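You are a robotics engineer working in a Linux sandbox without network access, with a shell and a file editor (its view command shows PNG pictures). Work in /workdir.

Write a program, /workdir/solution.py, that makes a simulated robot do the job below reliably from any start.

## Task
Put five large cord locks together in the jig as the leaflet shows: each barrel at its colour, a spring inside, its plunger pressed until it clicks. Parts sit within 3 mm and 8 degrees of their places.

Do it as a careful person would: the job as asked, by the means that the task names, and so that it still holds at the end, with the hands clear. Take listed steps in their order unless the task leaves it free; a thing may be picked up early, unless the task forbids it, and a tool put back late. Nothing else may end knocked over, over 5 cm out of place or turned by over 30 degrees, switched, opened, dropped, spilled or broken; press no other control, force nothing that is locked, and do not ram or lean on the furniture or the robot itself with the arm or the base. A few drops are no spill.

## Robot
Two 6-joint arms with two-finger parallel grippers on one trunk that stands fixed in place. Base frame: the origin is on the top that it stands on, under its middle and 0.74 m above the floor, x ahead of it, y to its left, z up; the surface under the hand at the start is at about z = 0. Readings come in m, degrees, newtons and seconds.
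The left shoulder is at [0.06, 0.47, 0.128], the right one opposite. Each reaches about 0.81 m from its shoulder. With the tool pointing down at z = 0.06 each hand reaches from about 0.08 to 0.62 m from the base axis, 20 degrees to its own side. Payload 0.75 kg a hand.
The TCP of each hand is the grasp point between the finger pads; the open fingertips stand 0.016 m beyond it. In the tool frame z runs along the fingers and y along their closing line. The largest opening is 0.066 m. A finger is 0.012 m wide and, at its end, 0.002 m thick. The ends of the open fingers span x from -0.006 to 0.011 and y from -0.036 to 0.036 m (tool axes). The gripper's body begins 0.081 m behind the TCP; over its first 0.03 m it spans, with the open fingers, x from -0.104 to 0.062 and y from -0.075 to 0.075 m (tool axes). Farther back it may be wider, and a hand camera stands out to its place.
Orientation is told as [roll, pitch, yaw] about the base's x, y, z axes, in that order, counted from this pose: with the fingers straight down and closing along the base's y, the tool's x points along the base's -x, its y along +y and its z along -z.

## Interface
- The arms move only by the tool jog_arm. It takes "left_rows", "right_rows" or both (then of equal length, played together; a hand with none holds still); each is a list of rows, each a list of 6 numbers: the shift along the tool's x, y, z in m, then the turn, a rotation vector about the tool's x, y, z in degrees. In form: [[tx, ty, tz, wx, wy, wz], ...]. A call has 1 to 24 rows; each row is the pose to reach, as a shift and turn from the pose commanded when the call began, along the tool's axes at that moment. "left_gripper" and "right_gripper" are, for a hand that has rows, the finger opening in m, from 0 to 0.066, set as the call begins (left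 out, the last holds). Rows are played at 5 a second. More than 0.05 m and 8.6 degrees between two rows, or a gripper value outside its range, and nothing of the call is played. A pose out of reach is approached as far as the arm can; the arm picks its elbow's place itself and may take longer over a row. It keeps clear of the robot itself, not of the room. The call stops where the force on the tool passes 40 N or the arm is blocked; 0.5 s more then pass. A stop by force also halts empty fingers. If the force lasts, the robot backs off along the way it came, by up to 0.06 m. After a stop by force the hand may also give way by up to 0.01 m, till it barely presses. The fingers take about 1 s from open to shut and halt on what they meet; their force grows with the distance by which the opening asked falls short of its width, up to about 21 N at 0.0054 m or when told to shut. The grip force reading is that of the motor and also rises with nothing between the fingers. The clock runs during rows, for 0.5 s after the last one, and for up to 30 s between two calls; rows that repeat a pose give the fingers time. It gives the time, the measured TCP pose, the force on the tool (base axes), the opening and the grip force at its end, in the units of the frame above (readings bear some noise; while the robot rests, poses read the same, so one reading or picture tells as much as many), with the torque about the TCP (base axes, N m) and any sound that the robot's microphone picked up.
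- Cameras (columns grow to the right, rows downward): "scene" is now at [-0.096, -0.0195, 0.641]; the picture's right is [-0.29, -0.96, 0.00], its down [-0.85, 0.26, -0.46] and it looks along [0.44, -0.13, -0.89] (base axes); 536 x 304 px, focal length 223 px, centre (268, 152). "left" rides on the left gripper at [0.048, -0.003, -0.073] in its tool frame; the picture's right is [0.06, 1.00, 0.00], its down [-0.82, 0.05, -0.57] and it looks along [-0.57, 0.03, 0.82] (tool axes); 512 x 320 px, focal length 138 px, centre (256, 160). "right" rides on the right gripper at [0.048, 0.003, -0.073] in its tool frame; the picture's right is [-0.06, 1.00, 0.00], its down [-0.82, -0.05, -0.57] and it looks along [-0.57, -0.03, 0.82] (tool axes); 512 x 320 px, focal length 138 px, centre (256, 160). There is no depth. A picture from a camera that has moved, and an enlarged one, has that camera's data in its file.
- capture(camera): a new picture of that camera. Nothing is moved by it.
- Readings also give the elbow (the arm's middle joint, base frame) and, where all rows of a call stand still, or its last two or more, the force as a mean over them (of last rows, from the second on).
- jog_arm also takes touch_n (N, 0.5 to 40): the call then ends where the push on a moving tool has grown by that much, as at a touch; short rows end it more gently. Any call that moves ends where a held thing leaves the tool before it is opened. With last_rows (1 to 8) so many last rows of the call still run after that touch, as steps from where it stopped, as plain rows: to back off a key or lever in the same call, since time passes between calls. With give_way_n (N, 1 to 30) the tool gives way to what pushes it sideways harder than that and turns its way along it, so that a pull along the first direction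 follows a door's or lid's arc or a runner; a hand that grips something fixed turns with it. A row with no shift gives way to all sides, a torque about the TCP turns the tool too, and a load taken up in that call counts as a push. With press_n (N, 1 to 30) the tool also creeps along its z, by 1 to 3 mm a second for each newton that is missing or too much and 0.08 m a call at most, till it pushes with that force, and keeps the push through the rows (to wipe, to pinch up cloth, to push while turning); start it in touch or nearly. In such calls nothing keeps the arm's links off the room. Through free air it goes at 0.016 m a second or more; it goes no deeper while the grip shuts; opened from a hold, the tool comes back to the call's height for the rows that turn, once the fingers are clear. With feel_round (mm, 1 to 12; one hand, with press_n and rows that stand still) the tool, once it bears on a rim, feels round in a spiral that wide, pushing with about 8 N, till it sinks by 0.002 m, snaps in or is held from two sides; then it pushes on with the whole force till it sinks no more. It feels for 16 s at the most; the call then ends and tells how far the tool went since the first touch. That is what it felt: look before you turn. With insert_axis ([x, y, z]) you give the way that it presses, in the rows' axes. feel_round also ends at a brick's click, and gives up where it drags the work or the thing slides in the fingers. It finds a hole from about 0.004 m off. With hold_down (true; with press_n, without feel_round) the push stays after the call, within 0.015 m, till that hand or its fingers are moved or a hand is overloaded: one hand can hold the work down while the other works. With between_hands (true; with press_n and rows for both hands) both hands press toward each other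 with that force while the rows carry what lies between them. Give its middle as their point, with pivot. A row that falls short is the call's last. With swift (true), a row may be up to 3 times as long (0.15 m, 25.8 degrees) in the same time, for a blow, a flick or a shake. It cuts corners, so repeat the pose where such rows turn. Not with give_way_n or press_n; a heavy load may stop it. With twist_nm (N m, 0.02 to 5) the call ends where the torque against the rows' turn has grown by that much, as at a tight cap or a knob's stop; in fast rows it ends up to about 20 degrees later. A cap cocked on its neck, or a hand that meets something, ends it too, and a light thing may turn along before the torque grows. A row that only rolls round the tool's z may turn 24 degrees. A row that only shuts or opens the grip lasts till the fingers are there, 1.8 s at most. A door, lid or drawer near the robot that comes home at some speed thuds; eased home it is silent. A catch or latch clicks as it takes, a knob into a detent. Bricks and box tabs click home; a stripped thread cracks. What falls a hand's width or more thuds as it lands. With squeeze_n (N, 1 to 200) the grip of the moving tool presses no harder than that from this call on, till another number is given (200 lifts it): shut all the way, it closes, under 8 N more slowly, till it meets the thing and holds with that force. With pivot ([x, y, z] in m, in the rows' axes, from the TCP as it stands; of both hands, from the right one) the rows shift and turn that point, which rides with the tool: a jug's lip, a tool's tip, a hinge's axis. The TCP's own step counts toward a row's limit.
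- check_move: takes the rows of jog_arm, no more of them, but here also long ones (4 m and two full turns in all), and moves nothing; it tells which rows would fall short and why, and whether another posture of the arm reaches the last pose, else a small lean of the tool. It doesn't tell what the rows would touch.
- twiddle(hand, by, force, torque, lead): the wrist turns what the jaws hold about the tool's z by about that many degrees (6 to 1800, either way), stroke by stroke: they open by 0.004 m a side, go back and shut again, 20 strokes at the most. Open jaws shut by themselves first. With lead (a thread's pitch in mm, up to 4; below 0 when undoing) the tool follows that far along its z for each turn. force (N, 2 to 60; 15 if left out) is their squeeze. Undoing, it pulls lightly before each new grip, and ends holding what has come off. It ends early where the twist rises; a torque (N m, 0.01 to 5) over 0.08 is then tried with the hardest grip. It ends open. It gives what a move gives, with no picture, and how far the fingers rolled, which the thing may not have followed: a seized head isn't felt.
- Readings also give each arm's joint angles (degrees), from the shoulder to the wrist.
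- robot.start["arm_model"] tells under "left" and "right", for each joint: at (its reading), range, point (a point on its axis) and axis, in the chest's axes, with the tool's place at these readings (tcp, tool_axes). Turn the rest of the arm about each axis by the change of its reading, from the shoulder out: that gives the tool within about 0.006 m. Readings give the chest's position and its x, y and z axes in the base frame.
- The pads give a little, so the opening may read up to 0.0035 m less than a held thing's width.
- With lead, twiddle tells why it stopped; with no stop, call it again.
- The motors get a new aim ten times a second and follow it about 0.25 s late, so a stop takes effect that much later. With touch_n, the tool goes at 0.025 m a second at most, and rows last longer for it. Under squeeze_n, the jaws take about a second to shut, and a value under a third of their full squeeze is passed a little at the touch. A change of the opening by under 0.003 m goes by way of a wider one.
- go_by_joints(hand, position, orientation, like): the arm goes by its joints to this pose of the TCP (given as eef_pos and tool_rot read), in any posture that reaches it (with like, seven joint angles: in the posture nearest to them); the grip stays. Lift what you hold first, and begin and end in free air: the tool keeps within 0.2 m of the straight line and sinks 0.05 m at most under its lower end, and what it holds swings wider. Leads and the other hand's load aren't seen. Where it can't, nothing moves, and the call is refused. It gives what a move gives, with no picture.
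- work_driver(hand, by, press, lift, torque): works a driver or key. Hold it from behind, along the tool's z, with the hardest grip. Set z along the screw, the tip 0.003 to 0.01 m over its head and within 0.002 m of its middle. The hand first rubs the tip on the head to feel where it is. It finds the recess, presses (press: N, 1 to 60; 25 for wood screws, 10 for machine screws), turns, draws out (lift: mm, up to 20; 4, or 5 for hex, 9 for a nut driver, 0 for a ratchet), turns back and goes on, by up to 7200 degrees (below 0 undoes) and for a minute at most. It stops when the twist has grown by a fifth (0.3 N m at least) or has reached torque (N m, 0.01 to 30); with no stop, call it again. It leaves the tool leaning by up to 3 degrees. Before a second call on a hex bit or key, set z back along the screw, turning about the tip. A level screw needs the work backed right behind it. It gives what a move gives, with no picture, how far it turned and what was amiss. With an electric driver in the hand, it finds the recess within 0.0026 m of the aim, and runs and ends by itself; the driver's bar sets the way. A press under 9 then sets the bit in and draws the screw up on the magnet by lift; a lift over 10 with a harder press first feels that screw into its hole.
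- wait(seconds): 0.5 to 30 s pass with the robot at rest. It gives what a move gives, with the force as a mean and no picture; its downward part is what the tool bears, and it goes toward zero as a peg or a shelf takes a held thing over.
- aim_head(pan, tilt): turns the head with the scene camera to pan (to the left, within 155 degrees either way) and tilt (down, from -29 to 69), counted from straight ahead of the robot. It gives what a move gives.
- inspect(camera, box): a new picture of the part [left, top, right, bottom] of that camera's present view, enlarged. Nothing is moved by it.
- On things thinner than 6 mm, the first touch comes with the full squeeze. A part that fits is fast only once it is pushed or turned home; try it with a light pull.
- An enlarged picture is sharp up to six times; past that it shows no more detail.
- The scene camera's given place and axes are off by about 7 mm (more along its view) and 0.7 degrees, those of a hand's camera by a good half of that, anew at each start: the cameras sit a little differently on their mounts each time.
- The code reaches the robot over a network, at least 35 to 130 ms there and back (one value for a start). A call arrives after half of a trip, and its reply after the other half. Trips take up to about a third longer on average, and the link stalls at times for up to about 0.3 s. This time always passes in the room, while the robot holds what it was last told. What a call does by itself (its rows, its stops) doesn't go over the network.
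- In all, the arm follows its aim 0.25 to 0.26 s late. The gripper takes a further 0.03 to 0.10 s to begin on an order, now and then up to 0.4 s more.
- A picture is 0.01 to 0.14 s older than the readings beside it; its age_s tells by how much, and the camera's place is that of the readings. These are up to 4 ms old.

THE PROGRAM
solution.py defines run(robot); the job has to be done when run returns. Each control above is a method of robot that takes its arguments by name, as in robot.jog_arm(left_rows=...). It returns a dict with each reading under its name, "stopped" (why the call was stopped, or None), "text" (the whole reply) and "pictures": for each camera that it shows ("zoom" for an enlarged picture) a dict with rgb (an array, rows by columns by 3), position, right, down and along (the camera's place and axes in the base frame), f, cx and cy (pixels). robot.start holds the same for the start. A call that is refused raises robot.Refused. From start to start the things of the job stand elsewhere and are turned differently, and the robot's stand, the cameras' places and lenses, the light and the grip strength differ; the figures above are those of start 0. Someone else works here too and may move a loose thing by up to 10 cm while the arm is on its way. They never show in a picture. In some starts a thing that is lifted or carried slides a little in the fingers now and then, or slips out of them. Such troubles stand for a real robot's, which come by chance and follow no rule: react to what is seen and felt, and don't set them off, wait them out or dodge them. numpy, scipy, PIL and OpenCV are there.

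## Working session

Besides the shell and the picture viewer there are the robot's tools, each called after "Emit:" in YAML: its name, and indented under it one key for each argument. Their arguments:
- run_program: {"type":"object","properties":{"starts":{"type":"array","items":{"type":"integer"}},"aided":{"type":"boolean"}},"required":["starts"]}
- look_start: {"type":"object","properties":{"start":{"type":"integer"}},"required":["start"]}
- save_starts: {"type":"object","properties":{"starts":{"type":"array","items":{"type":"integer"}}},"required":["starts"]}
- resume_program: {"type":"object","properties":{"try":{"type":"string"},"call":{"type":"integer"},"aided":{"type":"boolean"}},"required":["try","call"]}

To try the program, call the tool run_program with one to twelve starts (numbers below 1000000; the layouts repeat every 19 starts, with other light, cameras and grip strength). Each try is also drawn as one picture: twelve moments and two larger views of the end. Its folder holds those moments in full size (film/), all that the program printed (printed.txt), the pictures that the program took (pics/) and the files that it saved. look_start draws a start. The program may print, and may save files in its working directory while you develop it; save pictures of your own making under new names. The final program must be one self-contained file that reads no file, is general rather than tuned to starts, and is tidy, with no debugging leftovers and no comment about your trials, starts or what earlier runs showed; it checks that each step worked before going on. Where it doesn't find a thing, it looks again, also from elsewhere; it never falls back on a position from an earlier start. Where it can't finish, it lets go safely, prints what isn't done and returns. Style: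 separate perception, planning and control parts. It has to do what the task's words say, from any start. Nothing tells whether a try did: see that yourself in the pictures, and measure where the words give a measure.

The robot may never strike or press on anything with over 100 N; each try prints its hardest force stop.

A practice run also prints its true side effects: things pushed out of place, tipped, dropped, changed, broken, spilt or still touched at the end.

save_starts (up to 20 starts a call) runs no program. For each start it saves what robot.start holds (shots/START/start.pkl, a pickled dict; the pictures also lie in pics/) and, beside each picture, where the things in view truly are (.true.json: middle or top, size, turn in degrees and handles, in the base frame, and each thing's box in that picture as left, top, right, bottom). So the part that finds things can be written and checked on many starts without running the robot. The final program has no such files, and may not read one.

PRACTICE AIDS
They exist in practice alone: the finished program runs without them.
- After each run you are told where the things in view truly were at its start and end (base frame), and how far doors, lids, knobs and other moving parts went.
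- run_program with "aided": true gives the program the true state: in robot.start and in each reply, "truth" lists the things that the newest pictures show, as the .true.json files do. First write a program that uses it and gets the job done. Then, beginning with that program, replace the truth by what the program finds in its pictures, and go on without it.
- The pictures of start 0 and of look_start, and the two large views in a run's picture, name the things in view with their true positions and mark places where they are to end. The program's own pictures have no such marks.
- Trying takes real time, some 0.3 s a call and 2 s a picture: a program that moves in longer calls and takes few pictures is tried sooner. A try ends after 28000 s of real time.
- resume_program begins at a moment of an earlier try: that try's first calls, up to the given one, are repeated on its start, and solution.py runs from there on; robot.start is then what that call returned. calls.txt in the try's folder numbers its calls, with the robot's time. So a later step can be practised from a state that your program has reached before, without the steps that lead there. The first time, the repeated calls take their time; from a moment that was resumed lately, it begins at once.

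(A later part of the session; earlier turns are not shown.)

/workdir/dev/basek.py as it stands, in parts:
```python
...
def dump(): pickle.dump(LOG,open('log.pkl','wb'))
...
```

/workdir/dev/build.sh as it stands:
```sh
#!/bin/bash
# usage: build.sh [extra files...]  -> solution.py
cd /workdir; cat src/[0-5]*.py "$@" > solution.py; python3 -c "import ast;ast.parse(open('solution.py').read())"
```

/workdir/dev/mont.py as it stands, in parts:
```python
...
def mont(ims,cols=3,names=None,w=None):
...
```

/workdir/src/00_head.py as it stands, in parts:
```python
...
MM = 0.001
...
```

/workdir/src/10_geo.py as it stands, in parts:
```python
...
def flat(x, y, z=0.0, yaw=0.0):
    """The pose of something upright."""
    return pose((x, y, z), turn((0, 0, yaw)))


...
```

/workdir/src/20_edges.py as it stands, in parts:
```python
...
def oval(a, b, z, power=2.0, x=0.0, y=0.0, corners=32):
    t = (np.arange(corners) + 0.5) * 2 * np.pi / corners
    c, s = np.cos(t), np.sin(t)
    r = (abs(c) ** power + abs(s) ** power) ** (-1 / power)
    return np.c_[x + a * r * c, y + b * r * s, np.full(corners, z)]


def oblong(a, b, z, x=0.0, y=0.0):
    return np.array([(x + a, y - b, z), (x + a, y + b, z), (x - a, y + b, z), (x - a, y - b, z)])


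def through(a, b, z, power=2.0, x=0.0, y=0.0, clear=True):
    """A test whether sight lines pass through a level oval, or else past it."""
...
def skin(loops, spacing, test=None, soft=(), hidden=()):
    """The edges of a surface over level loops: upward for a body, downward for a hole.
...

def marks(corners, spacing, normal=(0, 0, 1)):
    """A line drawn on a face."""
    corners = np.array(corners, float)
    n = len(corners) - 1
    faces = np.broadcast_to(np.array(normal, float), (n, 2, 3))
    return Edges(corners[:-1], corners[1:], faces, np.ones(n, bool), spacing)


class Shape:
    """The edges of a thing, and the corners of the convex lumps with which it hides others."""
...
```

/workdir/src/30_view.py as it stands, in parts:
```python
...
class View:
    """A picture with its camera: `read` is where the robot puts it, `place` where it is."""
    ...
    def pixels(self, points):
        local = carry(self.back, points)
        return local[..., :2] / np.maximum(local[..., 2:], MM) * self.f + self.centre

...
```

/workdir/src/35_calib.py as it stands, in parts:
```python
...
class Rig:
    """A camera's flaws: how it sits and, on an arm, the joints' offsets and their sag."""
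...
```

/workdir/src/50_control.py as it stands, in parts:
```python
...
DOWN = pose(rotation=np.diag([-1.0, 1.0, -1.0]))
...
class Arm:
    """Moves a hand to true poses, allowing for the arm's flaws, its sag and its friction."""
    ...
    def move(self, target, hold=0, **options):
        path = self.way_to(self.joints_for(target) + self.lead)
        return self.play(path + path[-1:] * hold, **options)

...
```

View /workdir/dev/m.png

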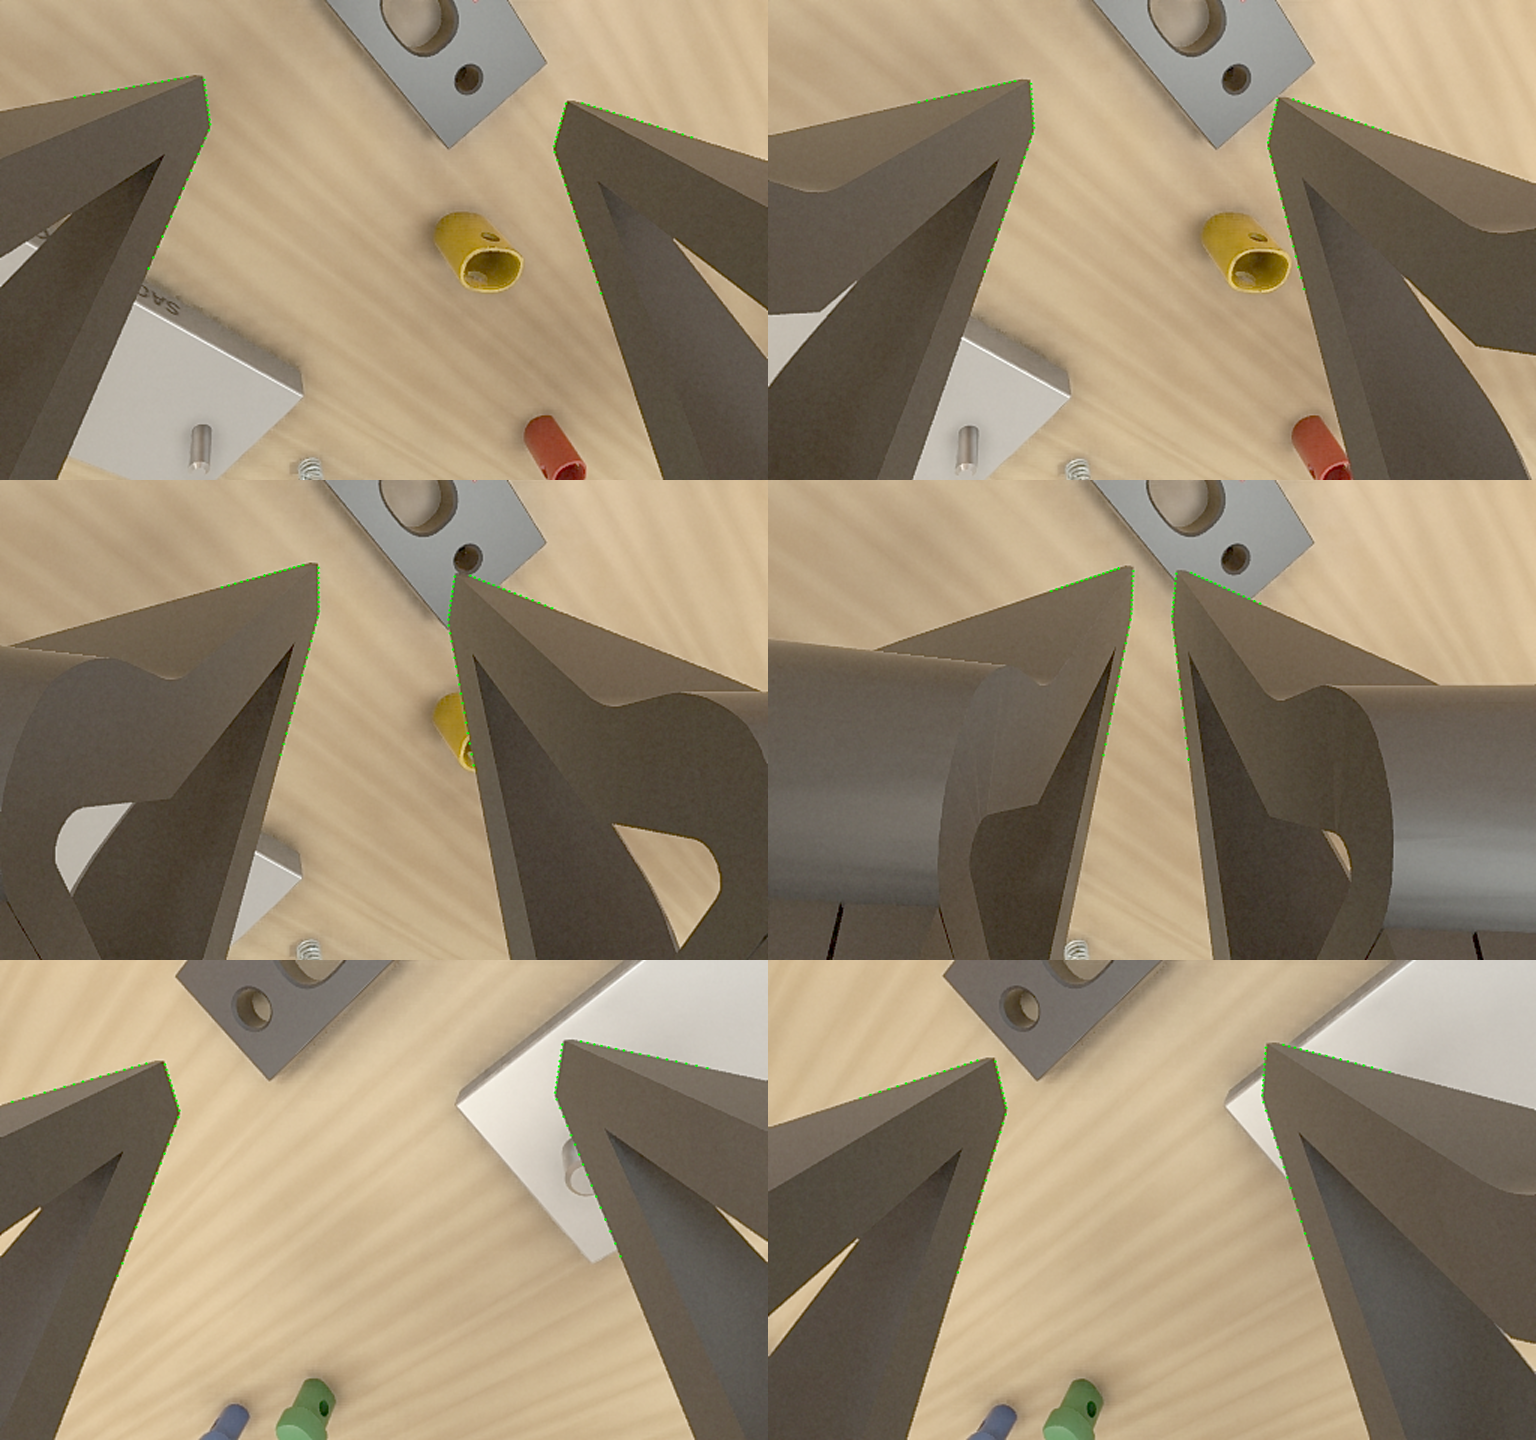

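```bash
cd /workdir; cat > src/25_parts.py <<'E'
# The barrels, plungers and pockets share one rounded-oblong section.
POWER = 2.5
BASE_TOP, PIN_TOP, PLATE_TOP = 18.0, 38.0, 14.0
BARREL_TOP, PLUNGER_TOP, PLUNGER_NECK, SPRING_TOP = 31.7, 30.6, 20.9, 15.0
POCKETS, ROW = 36.0 * np.arange(-2, 3), 2.5
PINS = ((-101.2, 4.0), (103.2, 6.0))


def section(a, b, steps, x=0.0, y=0.0, power=POWER, corners=32):
    """Loops of one section, each widened by so much and at such a height."""
    return [oval(a + more, b + more, z, power, x, y, corners) for more, z in steps]


def cross_holes(a, b, z, test=None):
    t = np.linspace(0, 2 * np.pi, 13)
    x = 4 * np.cos(t)
    y = b * (1 - abs(x / a) ** POWER) ** (1 / POWER)
    return [marks(np.c_[x, side * y, z + 4 * np.sin(t)], 5, (0, side, 0), test) for side in (-1, 1)]


def base_shape():
    block = [oblong(124.9 + d, 37.0 + d, z) for d, z in ((-0.7, 0), (0, 0.7), (0, 17.3), (-0.7, 18))]
    steps = ((0, BASE_TOP), (0, PIN_TOP - 1.6), (-1.5, PIN_TOP))
    pins = [section(r, r, steps, x, power=2, corners=16) for x, r in PINS]
    return Shape([skin(block, 4, soft=range(4))] + [skin(pin, 2.5) for pin in pins], [block] + pins)


def plate_shape():
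    top = PLATE_TOP
    block = [oblong(117.1, 23.5, z) for z in (0, top)]
    groups = [skin(block, 4)]
    for x in POCKETS:
        tab = [(x - 10, -23, top), (x - 10, -13.6, top), (x + 10, -13.6, top), (x + 10, -23, top)]
        pocket = section(13.25, 10.25, ((1, top), (0, top - 1), (0, 0)), x, ROW, corners=24)
        mouth = through(13.35, 10.35, top - 1, POWER, x, ROW)
        groups += [marks(tab, 2.5), skin(pocket, 20, mouth, soft=(1, 2))]
    return Shape(groups, [block])


def barrel_shape():
    top = BARREL_TOP
    steps = ((-0.8, 0), (0, 0.8), (0, top), (-1.3, top + 0.01), (-2.05, top - 1.05), (-2.05, top - 2))
    loops = section(13, 10, steps)
    return Shape([skin(loops, 2.5, soft=(0, 1), hidden=(5,))] + cross_holes(13, 10, 23), [loops[:3]])


def plunger_shape():
    head = section(13, 10, ((0, PLUNGER_NECK), (0, PLUNGER_TOP - 2.1), (-0.95, PLUNGER_TOP)))
    stem = section(10.55, 7.58, ((-1, 0), (0, 1), (0, PLUNGER_NECK)))
    past = through(13, 10, PLUNGER_NECK, POWER, clear=False)
    groups = [skin(head, 2.5, soft=(1,)), skin(stem, 2.5, past, soft=(0, 1), hidden=(2,))]
    return Shape(groups + cross_holes(10.55, 7.58, 11.9, past), [head, stem])


def spring_shape():
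    loops = section(5.9, 5.9, ((0, 0.5), (0, SPRING_TOP - 0.6)), power=2, corners=24)
    return Shape([skin(loops, 1.2, soft=(0, 1))], [loops])


def fingers_shape(opening):
    """The two fingers in the tool's frame, as their camera sees them."""
    tip = [(7.9, 0, 16), (-1.8, 0, 16), (-12.6, 3, -14)]
    back = [(7.9, 2.4, 16), (12.5, 11.7, -6)]
    wedge = tip + back + [(-1.8, 2.4, 16), (18, 23, -32), (-24, 6, -45), (-24, 40, -45)]
    knuckle = [(x, y, z) for x, z in ((20, -28), (24, -50), (-20, -45)) for y in (12, 120)]
    groups, lumps = [], []
    for side in (-1, 1):
        def put(points):
            return (np.array(points, float) + (0, opening / MM / 2, 0)) * (1, side, 1)
        groups += [marks(put(line), 1.5, (0, 0, -1)) for line in (tip, back)]
        lumps += [[put(wedge)], [put(knuckle)]]
    return Shape(groups, lumps)


BASE, PLATE = base_shape(), plate_shape()
BARREL, PLUNGER, SPRING = barrel_shape(), plunger_shape(), spring_shape()


E
python3 - <<'E'
s=open('/workdir/src/20_edges.py').read()
s=s.replace("def marks(corners, spacing, normal=(0, 0, 1)):","def marks(corners, spacing, normal=(0, 0, 1), test=None):").replace("np.ones(n, bool), spacing)","np.ones(n, bool), spacing, test)")
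open('/workdir/src/20_edges.py','w').write(s)
E
cat > dev/x_survey.py <<'E'
import pickle
def run(robot):
    A={s:Arm(robot,s) for s in ('left','right')}
    for s,g in (('left',1),('right',-1)): A[s].move(flat(0.2,g*0.45,0.25)@DOWN)
    robot.aim_head(pan=0,tilt=60); robot.wait(seconds=1)
    r=robot.capture(camera='scene'); whole=r['pictures']['scene']; out=[]
    for j in range(0,3):
        for i in range(4):
            box=[134*i,40+76*j,134*(i+1),40+76*(j+1)]
            out.append((box,robot.inspect(camera='scene',box=box)['pictures']['zoom']))
    pickle.dump((whole,out,r['truth']),open('log.pkl','wb'))
E
dev/build.sh dev/x_survey.py
```

```text
(no output)
```

Emit:
run_program:
  starts: [19,20,22,23,26,28,29,31,33,37]
  aided: true

```text
start 19: the program ran to its end; ended at 9 s after 17 calls; force stops 0; side effects: none; picture: runs/013_start19/film.png
truly, at the start (base frame, m): jig base middle [0.24, -0.045, 0.019], turned -90.0 degrees; nest plate middle [0.12, -0.054, 0.007], turned -89.0 degrees; red lock barrel middle [0.182, 0.151, 0.016], turned 144.0 degrees; large coil spring middle [0.35, 0.082, 0.008], turned -84.0 degrees; yellow lock barrel middle [0.158, 0.099, 0.016], turned 151.0 degrees; large coil spring middle [0.323, -0.018, 0.008], turned -85.0 degrees; green lock barrel middle [0.128, 0.164, 0.016], turned -31.0 degrees; large coil spring middle [0.311, -0.14, 0.008], turned -177.0 degrees; blue lock barrel middle [0.335, 0.145, 0.016], turned 176.0 degrees; large coil spring middle [0.36, -0.12, 0.008], turned 12.0 degrees; white lock barrel middle [0.368, 0.031, 0.016], turned -17.0 degrees; large coil spring middle [0.225, -0.207, 0.008], turned -74.0 degrees; red lock plunger middle [0.253, -0.271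, 0.016], turned -54.0 degrees; yellow lock plunger middle [0.328, -0.426, 0.016], turned -58.0 degrees; green lock plunger middle [0.062, -0.173, 0.016], turned -48.0 degrees; blue lock plunger middle [0.137, -0.302, 0.016], turned -51.0 degrees
truly, at the end (base frame, m): jig base middle [0.24, -0.045, 0.019], turned -90.0 degrees; nest plate middle [0.12, -0.054, 0.007], turned -89.0 degrees; red lock barrel middle [0.182, 0.151, 0.016], turned 144.0 degrees; large coil spring middle [0.35, 0.082, 0.008], turned -84.0 degrees; yellow lock barrel middle [0.158, 0.099, 0.016], turned 151.0 degrees; large coil spring middle [0.323, -0.018, 0.008], turned -85.0 degrees; green lock barrel middle [0.128, 0.164, 0.016], turned -31.0 degrees; large coil spring middle [0.311, -0.14, 0.008], turned -177.0 degrees; blue lock barrel middle [0.335, 0.145, 0.016], turned 176.0 degrees; large coil spring middle [0.36, -0.12, 0.008], turned 12.0 degrees; white lock barrel middle [0.368, 0.031, 0.016], turned -17.0 degrees; large coil spring middle [0.225, -0.207, 0.008], turned -74.0 degrees; red lock plunger middle [0.253, -0.271, 0.016], turned -54.0 degrees; yellow lock plunger middle [0.328, -0.426, 0.016], turned -58.0 degrees; green lock plunger middle [0.062, -0.173, 0.016], turned -48.0 degrees; blue lock plunger middle [0.137, -0.302, 0.016], turned -51.0 degrees

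start 20: the program ran to its end; ended at 10 s after 17 calls; force stops 0; side effects: none; picture: runs/013_start20/film.png
truly, at the start (base frame, m): jig base middle [0.34, 0.005, 0.019], turned -90.0 degrees; nest plate middle [0.156, -0.019, 0.007], turned -94.0 degrees; red lock barrel middle [0.261, 0.274, 0.016], turned -126.0 degrees; large coil spring middle [0.347, 0.175, 0.008], turned 13.0 degrees; yellow lock barrel middle [0.208, 0.136, 0.016], turned 124.0 degrees; green lock barrel middle [0.38, 0.314, 0.016], turned 140.0 degrees; large coil spring middle [0.461, -0.05, 0.008], turned 12.0 degrees; blue lock barrel middle [0.356, 0.213, 0.016], turned -160.0 degrees; white lock barrel middle [0.442, 0.177, 0.016], turned 127.0 degrees; large coil spring middle [0.419, -0.074, 0.008], turned 141.0 degrees; red lock plunger middle [0.417, -0.227, 0.016], turned -150.0 degrees; yellow lock plunger middle [0.381, -0.273, 0.016], turned -41.0 degrees; green lock plunger middle [0.291, -0.255, 0.016], turned 162.0 degrees; blue lock plunger middle [0.275, -0.315, 0.016], turned 94.0 degrees; white lock plunger middle [0.409, -0.148, 0.016], turned -145.0 degrees; leaflet middle [0.597, 0.002, 0.133], turned -90.0 degrees
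truly, at the end (base frame, m): jig base middle [0.34, 0.005, 0.019], turned -90.0 degrees; nest plate middle [0.156, -0.019, 0.007], turned -94.0 degrees; red lock barrel middle [0.261, 0.274, 0.016], turned -126.0 degrees; yellow lock barrel middle [0.208, 0.136, 0.016], turned 124.0 degrees; green lock barrel middle [0.38, 0.314, 0.016], turned 140.0 degrees; blue lock barrel middle [0.356, 0.213, 0.016], turned -160.0 degrees; white lock barrel middle [0.442, 0.177, 0.016], turned 127.0 degrees; large coil spring middle [0.419, -0.074, 0.008], turned 141.0 degrees; red lock plunger middle [0.417, -0.227, 0.016], turned -150.0 degrees; yellow lock plunger middle [0.381, -0.273, 0.016], turned -41.0 degrees; green lock plunger middle [0.291, -0.255, 0.016], turned 162.0 degrees; blue lock plunger middle [0.275, -0.315, 0.016], turned 94.0 degrees; white lock plunger middle [0.409, -0.148, 0.016], turned -145.0 degrees; idler gear middle [0.33, -0.515, 0.005], turned -90.0 degrees; large gear middle [0.27, -0.6, 0.018], turned -90.0 degrees; spindle gear middle [0.375, -0.6, 0.038], turned -90.0 degrees

start 22: the program ran to its end; ended at 8 s after 17 calls; force stops 0; side effects: none; picture: runs/013_start22/film.png
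truly, at the start (base frame, m): jig base middle [0.34, 0.055, 0.019], turned -90.0 degrees; nest plate middle [0.138, 0.077, 0.007], turned 94.0 degrees; red lock barrel middle [0.51, 0.356, 0.016], turned 133.0 degrees; large coil spring middle [0.453, 0.187, 0.008], turned 41.0 degrees; yellow lock barrel middle [0.204, 0.191, 0.016], turned 0.0 degrees; large coil spring middle [0.414, 0.252, 0.008], turned 175.0 degrees; green lock barrel middle [0.275, 0.327, 0.016], turned -10.0 degrees; large coil spring middle [0.465, 0.133, 0.008], turned 175.0 degrees; blue lock barrel middle [0.455, 0.363, 0.016], turned 98.0 degrees; large coil spring middle [0.429, 0.035, 0.008], turned 148.0 degrees; white lock barrel middle [0.27, 0.189, 0.016], turned 55.0 degrees; large coil spring middle [0.445, -0.046, 0.008], turned -50.0 degrees; red lock plunger middle [0.434, -0.144, 0.016], turned -104.0 degrees; yellow lock plunger middle [0.327, -0.112, 0.016], turned 30.0 degrees; green lock plunger middle [0.24, -0.052, 0.016], turned -140.0 degrees; blue lock plunger middle [0.277, -0.284, 0.016], turned 96.0 degrees
truly, at the end (base frame, m): jig base middle [0.34, 0.055, 0.019], turned -90.0 degrees; nest plate middle [0.138, 0.077, 0.007], turned 94.0 degrees; red lock barrel middle [0.51, 0.356, 0.016], turned 133.0 degrees; large coil spring middle [0.453, 0.187, 0.008], turned 41.0 degrees; yellow lock barrel middle [0.204, 0.191, 0.016], turned 0.0 degrees; large coil spring middle [0.414, 0.252, 0.008], turned 175.0 degrees; green lock barrel middle [0.275, 0.327, 0.016], turned -10.0 degrees; large coil spring middle [0.465, 0.133, 0.008], turned 175.0 degrees; blue lock barrel middle [0.455, 0.363, 0.016], turned 98.0 degrees; large coil spring middle [0.429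, 0.035, 0.008], turned 148.0 degrees; white lock barrel middle [0.27, 0.189, 0.016], turned 55.0 degrees; large coil spring middle [0.445, -0.046, 0.008], turned -50.0 degrees; red lock plunger middle [0.434, -0.144, 0.016], turned -104.0 degrees; yellow lock plunger middle [0.327, -0.112, 0.016], turned 30.0 degrees; green lock plunger middle [0.24, -0.052, 0.016], turned -140.0 degrees; blue lock plunger middle [0.277, -0.284, 0.016], turned 96.0 degrees

start 23: the program ran to its end; ended at 8 s after 17 calls; force stops 0; side effects: none; picture: runs/013_start23/film.png
truly, at the start (base frame, m): jig base middle [0.24, -0.045, 0.019], turned -90.0 degrees; nest plate middle [0.137, -0.099, 0.007], turned -102.0 degrees; red lock barrel middle [0.229, 0.183, 0.016], turned 80.0 degrees; large coil spring middle [0.365, 0.08, 0.008], turned -39.0 degrees; yellow lock barrel middle [0.128, 0.067, 0.016], turned 54.0 degrees; green lock barrel middle [0.196, 0.126, 0.016], turned -130.0 degrees; large coil spring middle [0.35, -0.05, 0.008], turned -110.0 degrees; blue lock barrel middle [0.309, 0.141, 0.016], turned -26.0 degrees; large coil spring middle [0.296, -0.227, 0.008], turned 46.0 degrees; white lock barrel middle [0.261, 0.131, 0.016], turned 153.0 degrees; large coil spring middle [0.377, -0.102, 0.008], turned -28.0 degrees; red lock plunger middle [0.183, -0.304, 0.016], turned 106.0 degrees; yellow lock plunger middle [0.297, -0.36, 0.016], turned -14.0 degrees; green lock plunger middle [0.021, -0.289, 0.016], turned -48.0 degrees; blue lock plunger middle [0.163, -0.25, 0.016], turned 128.0 degrees; white lock plunger middle [0.252, -0.225, 0.016], turned -132.0 degrees
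truly, at the end (base frame, m): jig base middle [0.24, -0.045, 0.019], turned -90.0 degrees; nest plate middle [0.137, -0.099, 0.007], turned -102.0 degrees; red lock barrel middle [0.229, 0.183, 0.016], turned 80.0 degrees; large coil spring middle [0.365, 0.08, 0.008], turned -39.0 degrees; yellow lock barrel middle [0.128, 0.067, 0.016], turned 54.0 degrees; large coil spring middle [0.307, 0.07, 0.008], turned -167.0 degrees; green lock barrel middle [0.196, 0.126, 0.016], turned -130.0 degrees; large coil spring middle [0.35, -0.05, 0.008], turned -110.0 degrees; blue lock barrel middle [0.309, 0.141, 0.016], turned -26.0 degrees; large coil spring middle [0.296, -0.227, 0.008], turned 46.0 degrees; white lock barrel middle [0.261, 0.131, 0.016], turned 153.0 degrees; red lock plunger middle [0.183, -0.304, 0.016], turned 106.0 degrees; yellow lock plunger middle [0.297, -0.36, 0.016], turned -14.0 degrees; green lock plunger middle [0.021, -0.289, 0.016], turned -48.0 degrees; blue lock plunger middle [0.163, -0.25, 0.016], turned 128.0 degrees; white lock plunger middle [0.252, -0.225, 0.016], turned -132.0 degrees

start 26: the program ran to its end; ended at 9 s after 17 calls; force stops 0; side effects: none; picture: runs/013_start26/film.png
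truly, at the start (base frame, m): jig base middle [0.34, 0.155, 0.019], turned -90.0 degrees; nest plate middle [0.093, 0.182, 0.007], turned -84.0 degrees; red lock barrel middle [0.287, 0.455, 0.016], turned -99.0 degrees; yellow lock barrel middle [0.268, 0.307, 0.016], turned -168.0 degrees; green lock barrel middle [0.202, 0.293, 0.016], turned -46.0 degrees; blue lock barrel middle [0.382, 0.419, 0.016], turned -63.0 degrees; white lock barrel middle [0.294, 0.364, 0.016], turned -107.0 degrees; large coil spring middle [0.41, 0.05, 0.008], turned 163.0 degrees; red lock plunger middle [0.454, 0.004, 0.016], turned -164.0 degrees; yellow lock plunger middle [0.288, -0.175, 0.016], turned -14.0 degrees; green lock plunger middle [0.146, -0.014, 0.016], turned 152.0 degrees; blue lock plunger middle [0.291, -0.007, 0.016], turned 18.0 degrees; white lock plunger middle [0.333, -0.082, 0.016], turned -109.0 degrees; leaflet middle [0.609, 0.155, 0.133], turned -90.0 degrees; idler gear middle [0.33, -0.365, 0.005], turned -90.0 degrees; barrel carton middle [0.65, -0.185, 0.043], turned -86.0 degrees
truly, at the end (base frame, m): jig base middle [0.34, 0.155, 0.019], turned -90.0 degrees; nest plate middle [0.093, 0.182, 0.007], turned -84.0 degrees; red lock barrel middle [0.287, 0.455, 0.016], turned -99.0 degrees; yellow lock barrel middle [0.268, 0.307, 0.016], turned -168.0 degrees; green lock barrel middle [0.202, 0.293, 0.016], turned -46.0 degrees; blue lock barrel middle [0.382, 0.419, 0.016], turned -63.0 degrees; white lock barrel middle [0.294, 0.364, 0.016], turned -107.0 degrees; large coil spring middle [0.41, 0.05, 0.008], turned 163.0 degrees; red lock plunger middle [0.454, 0.004, 0.016], turned -164.0 degrees; yellow lock plunger middle [0.288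, -0.175, 0.016], turned -14.0 degrees; green lock plunger middle [0.146, -0.014, 0.016], turned 152.0 degrees; blue lock plunger middle [0.291, -0.007, 0.016], turned 18.0 degrees; white lock plunger middle [0.333, -0.082, 0.016], turned -109.0 degrees; large gear middle [0.27, -0.45, 0.018], turned -90.0 degrees; spindle gear middle [0.375, -0.45, 0.038], turned -90.0 degrees; idler gear middle [0.33, -0.365, 0.005], turned -90.0 degrees

start 28: the program ran to its end; ended at 8 s after 17 calls; force stops 0; side effects: none; picture: runs/013_start28/film.png
truly, at the start (base frame, m): jig base middle [0.29, 0.105, 0.019], turned -90.0 degrees; nest plate middle [0.139, 0.122, 0.007], turned 62.0 degrees; red lock barrel middle [0.254, 0.374, 0.016], turned -4.0 degrees; large coil spring middle [0.307, 0.283, 0.008], turned -147.0 degrees; yellow lock barrel middle [0.182, 0.38, 0.016], turned -58.0 degrees; large coil spring middle [0.374, 0.181, 0.008], turned 10.0 degrees; green lock barrel middle [0.12, 0.292, 0.016], turned 140.0 degrees; large coil spring middle [0.367, 0.081, 0.008], turned 128.0 degrees; blue lock barrel middle [0.416, 0.326, 0.016], turned -75.0 degrees; large coil spring middle [0.396, 0.129, 0.008], turned -15.0 degrees; white lock barrel middle [0.396, 0.22, 0.016], turned -83.0 degrees; large coil spring middle [0.379, -0.001, 0.008], turned 19.0 degrees; red lock plunger middle [0.397, -0.116, 0.016], turned -52.0 degrees; yellow lock plunger middle [0.415, -0.184, 0.016], turned -114.0 degrees; green lock plunger middle [0.29, -0.057, 0.016], turned 20.0 degrees; blue lock plunger middle [0.195, -0.055, 0.016], turned 14.0 degrees
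truly, at the end (base frame, m): jig base middle [0.29, 0.105, 0.019], turned -90.0 degrees; nest plate middle [0.139, 0.122, 0.007], turned 62.0 degrees; red lock barrel middle [0.254, 0.374, 0.016], turned -4.0 degrees; yellow lock barrel middle [0.182, 0.38, 0.016], turned -58.0 degrees; large coil spring middle [0.374, 0.181, 0.008], turned 10.0 degrees; green lock barrel middle [0.12, 0.292, 0.016], turned 140.0 degrees; large coil spring middle [0.367, 0.081, 0.008], turned 128.0 degrees; blue lock barrel middle [0.416, 0.326, 0.016], turned -75.0 degrees; large coil spring middle [0.396, 0.129, 0.008], turned -15.0 degrees; white lock barrel middle [0.396, 0.22, 0.016], turned -83.0 degrees; large coil spring middle [0.379, -0.001, 0.008], turned 19.0 degrees; red lock plunger middle [0.397, -0.116, 0.016], turned -52.0 degrees; yellow lock plunger middle [0.415, -0.184, 0.016], turned -114.0 degrees; green lock plunger middle [0.29, -0.057, 0.016], turned 20.0 degrees; blue lock plunger middle [0.195, -0.055, 0.016], turned 14.0 degrees; white lock plunger middle [0.276, -0.152, 0.016], turned -177.0 degrees

start 29: the program ran to its end; ended at 9 s after 17 calls; force stops 0; side effects: none; picture: runs/013_start29/film.png
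truly, at the start (base frame, m): jig base middle [0.33, 0.053, 0.019], turned 83.0 degrees; nest plate middle [0.169, -0.004, 0.007], turned 51.0 degrees; red lock barrel middle [0.306, 0.349, 0.016], turned -103.0 degrees; yellow lock barrel middle [0.208, 0.181, 0.016], turned 121.0 degrees; large coil spring middle [0.412, 0.004, 0.008], turned 164.0 degrees; green lock barrel middle [0.134, 0.195, 0.016], turned 105.0 degrees; large coil spring middle [0.435, 0.036, 0.008], turned 55.0 degrees; blue lock barrel middle [0.442, 0.162, 0.016], turned 23.0 degrees; large coil spring middle [0.453, 0.005, 0.008], turned -8.0 degrees; white lock barrel middle [0.355, 0.213, 0.016], turned -153.0 degrees; red lock plunger middle [0.46, -0.045, 0.016], turned -167.0 degrees; yellow lock plunger middle [0.398, -0.251, 0.016], turned -57.0 degrees; green lock plunger middle [0.307, -0.174, 0.016], turned -32.0 degrees; blue lock plunger middle [0.191, -0.24, 0.016], turned -134.0 degrees; white lock plunger middle [0.371, -0.15, 0.016], turned 130.0 degrees; leaflet middle [0.616, 0.076, 0.133], turned -90.0 degrees
truly, at the end (base frame, m): jig base middle [0.33, 0.053, 0.019], turned 83.0 degrees; nest plate middle [0.169, -0.004, 0.007], turned 51.0 degrees; red lock barrel middle [0.306, 0.349, 0.016], turned -103.0 degrees; yellow lock barrel middle [0.208, 0.181, 0.016], turned 121.0 degrees; large coil spring middle [0.412, 0.004, 0.008], turned 164.0 degrees; green lock barrel middle [0.134, 0.195, 0.016], turned 105.0 degrees; large coil spring middle [0.435, 0.036, 0.008], turned 55.0 degrees; blue lock barrel middle [0.442, 0.162, 0.016], turned 23.0 degrees; large coil spring middle [0.453, 0.005, 0.008], turned -8.0 degrees; white lock barrel middle [0.355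, 0.213, 0.016], turned -153.0 degrees; red lock plunger middle [0.46, -0.045, 0.016], turned -167.0 degrees; yellow lock plunger middle [0.398, -0.251, 0.016], turned -57.0 degrees; green lock plunger middle [0.307, -0.174, 0.016], turned -32.0 degrees; blue lock plunger middle [0.191, -0.24, 0.016], turned -134.0 degrees; white lock plunger middle [0.371, -0.15, 0.016], turned 130.0 degrees; large gear middle [0.27, -0.55, 0.018], turned -90.0 degrees

start 31: the program ran to its end; ended at 7 s after 17 calls; force stops 0; side effects: none; picture: runs/013_start31/film.png
truly, at the start (base frame, m): jig base middle [0.34, 0.255, 0.019], turned -90.0 degrees; nest plate middle [0.122, 0.173, 0.007], turned -128.0 degrees; red lock barrel middle [0.326, 0.515, 0.016], turned -66.0 degrees; yellow lock barrel middle [0.194, 0.343, 0.016], turned -72.0 degrees; green lock barrel middle [0.239, 0.481, 0.016], turned -30.0 degrees; blue lock barrel middle [0.425, 0.428, 0.016], turned 80.0 degrees; white lock barrel middle [0.32, 0.423, 0.016], turned -32.0 degrees; red lock plunger middle [0.396, 0.012, 0.016], turned -52.0 degrees; yellow lock plunger middle [0.306, 0.039, 0.016], turned -34.0 degrees; green lock plunger middle [0.262, 0.214, 0.016], turned 142.0 degrees; blue lock plunger middle [0.145, -0.039, 0.016], turned 179.0 degrees; white lock plunger middle [0.245, 0.145, 0.016], turned 146.0 degrees; spindle gear middle [0.375, -0.35, 0.038], turned -90.0 degrees; thumb nut middle [0.45, -0.34, 0.008], turned -90.0 degrees; leaflet middle [0.609, -0.565, 0.133], turned -90.0 degrees; large gear middle [0.27, -0.35, 0.018], turned -90.0 degrees
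truly, at the end (base frame, m): jig base middle [0.34, 0.255, 0.019], turned -90.0 degrees; nest plate middle [0.122, 0.173, 0.007], turned -128.0 degrees; red lock barrel middle [0.326, 0.515, 0.016], turned -66.0 degrees; yellow lock barrel middle [0.194, 0.343, 0.016], turned -72.0 degrees; green lock barrel middle [0.239, 0.481, 0.016], turned -30.0 degrees; blue lock barrel middle [0.425, 0.428, 0.016], turned 80.0 degrees; white lock barrel middle [0.32, 0.423, 0.016], turned -32.0 degrees; red lock plunger middle [0.396, 0.012, 0.016], turned -52.0 degrees; yellow lock plunger middle [0.306, 0.039, 0.016], turned -34.0 degrees; green lock plunger middle [0.262, 0.214, 0.016], turned 142.0 degrees; blue lock plunger middle [0.145, -0.039, 0.016], turned 179.0 degrees; white lock plunger middle [0.245, 0.145, 0.016], turned 146.0 degrees; gear bridge middle [0.235, -0.553, 0.005], turned -88.0 degrees; large gear middle [0.27, -0.35, 0.018], turned -90.0 degrees; spindle gear middle [0.375, -0.35, 0.038], turned -90.0 degrees; idler gear middle [0.33, -0.265, 0.005], turned -90.0 degrees

start 33: the program ran to its end; ended at 9 s after 17 calls; force stops 0; side effects: none; picture: runs/013_start33/film.png
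truly, at the start (base frame, m): jig base middle [0.267, 0.048, 0.019], turned -94.0 degrees; nest plate middle [0.174, 0.055, 0.007], turned -91.0 degrees; red lock barrel middle [0.24, 0.364, 0.016], turned 134.0 degrees; large coil spring middle [0.413, 0.228, 0.008], turned 155.0 degrees; yellow lock barrel middle [0.323, 0.231, 0.016], turned 6.0 degrees; large coil spring middle [0.365, 0.058, 0.008], turned -160.0 degrees; green lock barrel middle [0.011, 0.172, 0.016], turned -152.0 degrees; large coil spring middle [0.436, -0.016, 0.008], turned -173.0 degrees; blue lock barrel middle [0.403, 0.101, 0.016], turned -134.0 degrees; large coil spring middle [0.386, -0.061, 0.008], turned 112.0 degrees; white lock barrel middle [0.368, 0.267, 0.016], turned 2.0 degrees; large coil spring middle [0.278, -0.135, 0.008], turned 179.0 degrees; red lock plunger middle [0.413, -0.144, 0.016], turned -109.0 degrees; yellow lock plunger middle [0.286, -0.234, 0.016], turned -61.0 degrees; green lock plunger middle [0.333, -0.126, 0.016], turned 170.0 degrees; blue lock plunger middle [0.238, -0.212, 0.016], turned 75.0 degrees
truly, at the end (base frame, m): jig base middle [0.267, 0.048, 0.019], turned -94.0 degrees; nest plate middle [0.174, 0.055, 0.007], turned -91.0 degrees; red lock barrel middle [0.24, 0.364, 0.016], turned 134.0 degrees; large coil spring middle [0.413, 0.228, 0.008], turned 155.0 degrees; yellow lock barrel middle [0.323, 0.231, 0.016], turned 6.0 degrees; large coil spring middle [0.365, 0.058, 0.008], turned -160.0 degrees; green lock barrel middle [0.011, 0.172, 0.016], turned -152.0 degrees; large coil spring middle [0.436, -0.016, 0.008], turned -173.0 degrees; blue lock barrel middle [0.403, 0.101, 0.016], turned -134.0 degrees; large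 coil spring middle [0.386, -0.061, 0.008], turned 112.0 degrees; white lock barrel middle [0.368, 0.267, 0.016], turned 2.0 degrees; large coil spring middle [0.278, -0.135, 0.008], turned 179.0 degrees; red lock plunger middle [0.413, -0.144, 0.016], turned -109.0 degrees; yellow lock plunger middle [0.286, -0.234, 0.016], turned -61.0 degrees; green lock plunger middle [0.333, -0.126, 0.016], turned 170.0 degrees; blue lock plunger middle [0.238, -0.212, 0.016], turned 75.0 degrees

start 37: the program ran to its end; ended at 8 s after 17 calls; force stops 0; side effects: none; picture: runs/013_start37/film.png
truly, at the start (base frame, m): jig base middle [0.34, -0.045, 0.019], turned -90.0 degrees; nest plate middle [0.232, -0.148, 0.007], turned -100.0 degrees; red lock barrel middle [0.436, 0.312, 0.016], turned 0.0 degrees; large coil spring middle [0.367, 0.123, 0.008], turned 8.0 degrees; yellow lock barrel middle [0.223, 0.062, 0.016], turned -28.0 degrees; large coil spring middle [0.457, -0.029, 0.008], turned 35.0 degrees; green lock barrel middle [0.12, 0.168, 0.016], turned -75.0 degrees; large coil spring middle [0.421, 0.007, 0.008], turned 6.0 degrees; blue lock barrel middle [0.419, 0.089, 0.016], turned 28.0 degrees; large coil spring middle [0.406, -0.083, 0.008], turned -34.0 degrees; white lock barrel middle [0.359, 0.223, 0.016], turned -105.0 degrees; large coil spring middle [0.449, -0.09, 0.008], turned 179.0 degrees; red lock plunger middle [0.413, -0.228, 0.016], turned 92.0 degrees; yellow lock plunger middle [0.493, -0.315, 0.016], turned 94.0 degrees; green lock plunger middle [0.259, -0.351, 0.016], turned -99.0 degrees; blue lock plunger middle [0.308, -0.361, 0.016], turned -88.0 degrees
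truly, at the end (base frame, m): jig base middle [0.34, -0.045, 0.019], turned -90.0 degrees; nest plate middle [0.232, -0.148, 0.007], turned -100.0 degrees; red lock barrel middle [0.436, 0.312, 0.016], turned 0.0 degrees; large coil spring middle [0.367, 0.123, 0.008], turned 8.0 degrees; yellow lock barrel middle [0.223, 0.062, 0.016], turned -28.0 degrees; large coil spring middle [0.457, -0.029, 0.008], turned 35.0 degrees; green lock barrel middle [0.12, 0.168, 0.016], turned -75.0 degrees; large coil spring middle [0.421, 0.007, 0.008], turned 6.0 degrees; blue lock barrel middle [0.419, 0.089, 0.016], turned 28.0 degrees; large coil spring middle [0.406, -0.083, 0.008], turned -34.0 degrees; white lock barrel middle [0.359, 0.223, 0.016], turned -105.0 degrees; large coil spring middle [0.449, -0.09, 0.008], turned 179.0 degrees; red lock plunger middle [0.413, -0.228, 0.016], turned 92.0 degrees; yellow lock plunger middle [0.493, -0.315, 0.016], turned 94.0 degrees; green lock plunger middle [0.259, -0.351, 0.016], turned -99.0 degrees; blue lock plunger middle [0.308, -0.361, 0.016], turned -88.0 degrees
```

```bash
cd /workdir; cat >> dev/lib.py <<'E'
def load13(s):
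    whole,tiles,tr=pickle.load(open(f'/workdir/runs/013_start{s}/log.pkl','rb'))
    img=np.zeros((304*4,536*4,3),np.uint8)
    for b,p in tiles: img[b[1]*4:b[3]*4,b[0]*4:b[2]*4]=p['rgb']
    b,p=tiles[0]; pic=dict(p,rgb=img[160:160+912],cx=p['cx']+b[0]*4,cy=p['cy'])
    st=pickle.load(open(f'/workdir/shots/{s%19}/start.pkl','rb'))
    import json
    TR=list(tr)
    for f in glob.glob(f'/workdir/shots/{s%19}/pics/*.true.json'):
        for t in json.load(open(f))['things']:
            if not any(u['centre']==t['centre'] for u in TR): TR.append(t)
    return View(pic,Rig()),TR
S13=(19,20,22,23,26,28,29,31,33,37)
E
python3 - <<'E'
exec(open('/workdir/dev/lib.py').read())
ims=[]
for s in S13:
    v,TR=load13(s); print(s,v.f,v.centre); ims.append(cv2.resize(v.rgb[:,:,::-1],None,fx=.38,fy=.38,interpolation=cv2.INTER_AREA))
cv2.imwrite('dev/m.png',mont(ims,2,S13))
E
```

```text
19 756.6 [1071.5  447.5]
20 878.6 [1071.5  447.5]
22 975.5 [1071.5  447.5]
23 919.2 [1071.5  447.5]
26 895.7 [1071.5  447.5]
28 780.0 [1071.5  447.5]
29 802.2 [1071.5  447.5]
31 913.1 [1071.5  447.5]
33 909.2 [1071.5  447.5]
37 752.8 [1071.5  447.5]
```

View /workdir/dev/m.png

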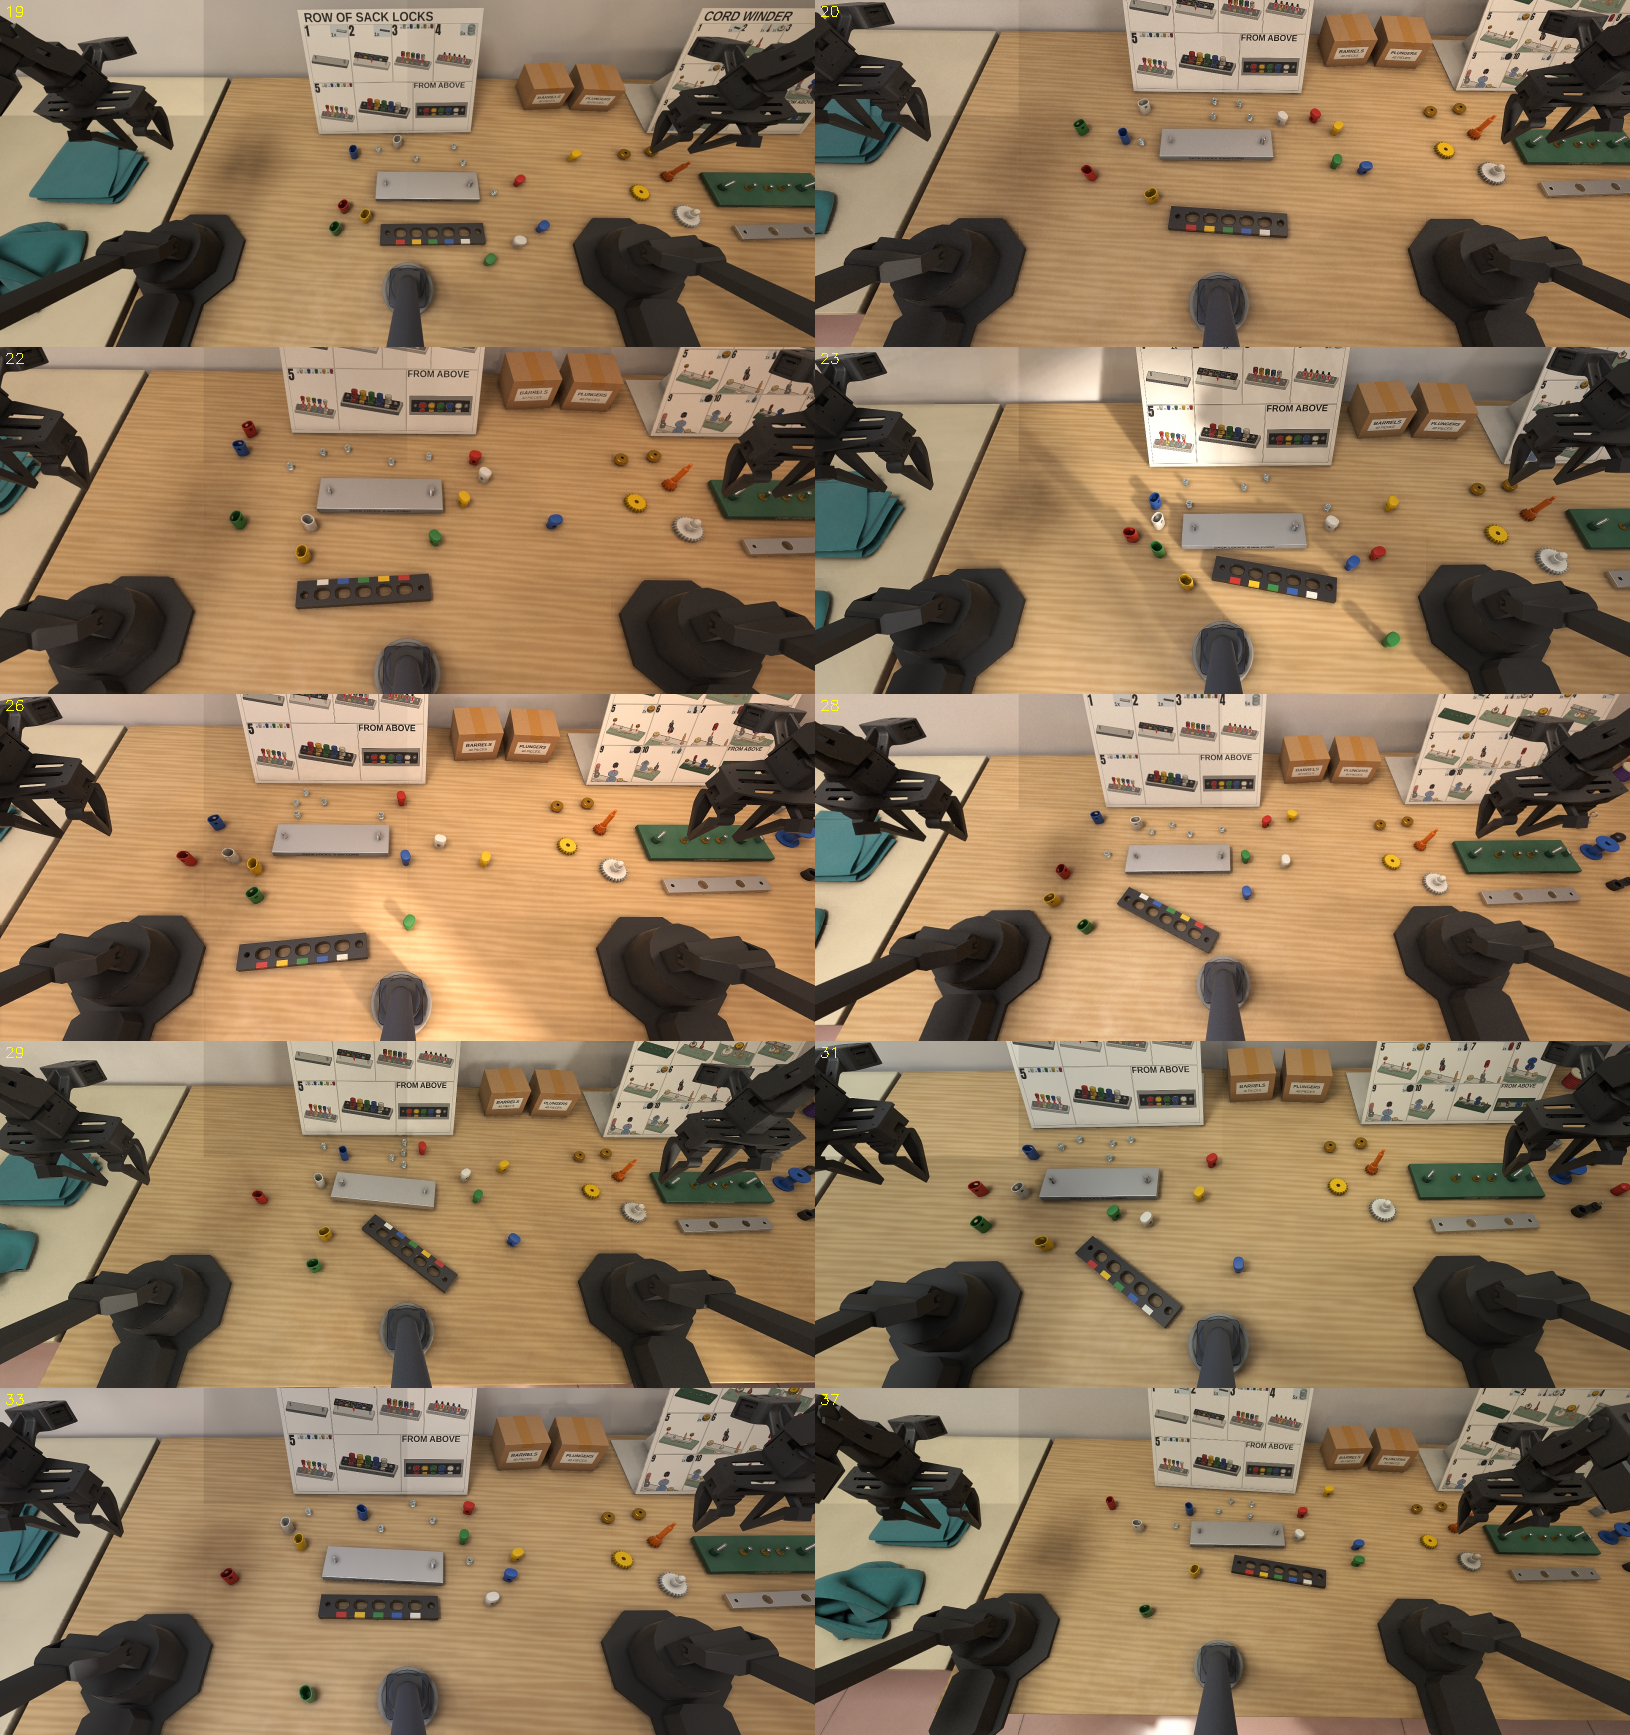

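```bash
cd /workdir; cat > dev/det0.py <<'E'
exec(open('/workdir/dev/lib.py').read())
def chroma(rgb):
    L=np.log(rgb.astype(np.float32)+12); return np.dstack([L[...,0]-L[...,1],L[...,1]-L[...,2]])
ims=[]
for s in (19,23,26,31):
    v,TR=load13(s); c=chroma(cv2.GaussianBlur(v.rgb,(0,0),1.0))
    k=int(v.f/0.75*0.09/4)|1
    small=np.clip(c[::4,::4]*100+100,0,255).astype(np.uint8)
    bg=np.dstack([cv2.resize(cv2.medianBlur(np.ascontiguousarray(small[...,i]),k),c.shape[1::-1]) for i in range(2)])/100-1+.005
    px=v.pixels(np.array([[x,y,0] for x in np.linspace(.1,.45,20) for y in np.linspace(-.35,.35,30)])).astype(int)
    wood=np.median(c[px[:,1],px[:,0]],0); print(s,'wood',wood)
    d=c-wood
    im=np.dstack([128-d[...,1]*250,128-d[...,0]*125+d[...,1]*125,128+d[...,0]*250]).clip(0,255).astype(np.uint8)
    ims.append(im[100:720,650:1650]); 
cv2.imwrite('dev/m.png',cv2.resize(mont(ims,2),None,fx=.8,fy=.8,interpolation=cv2.INTER_AREA))
E
python3 dev/det0.py
```

```text
19 wood [0.22 0.36]
23 wood [0.22 0.34]
26 wood [0.27 0.37]
31 wood [0.16 0.34]
```

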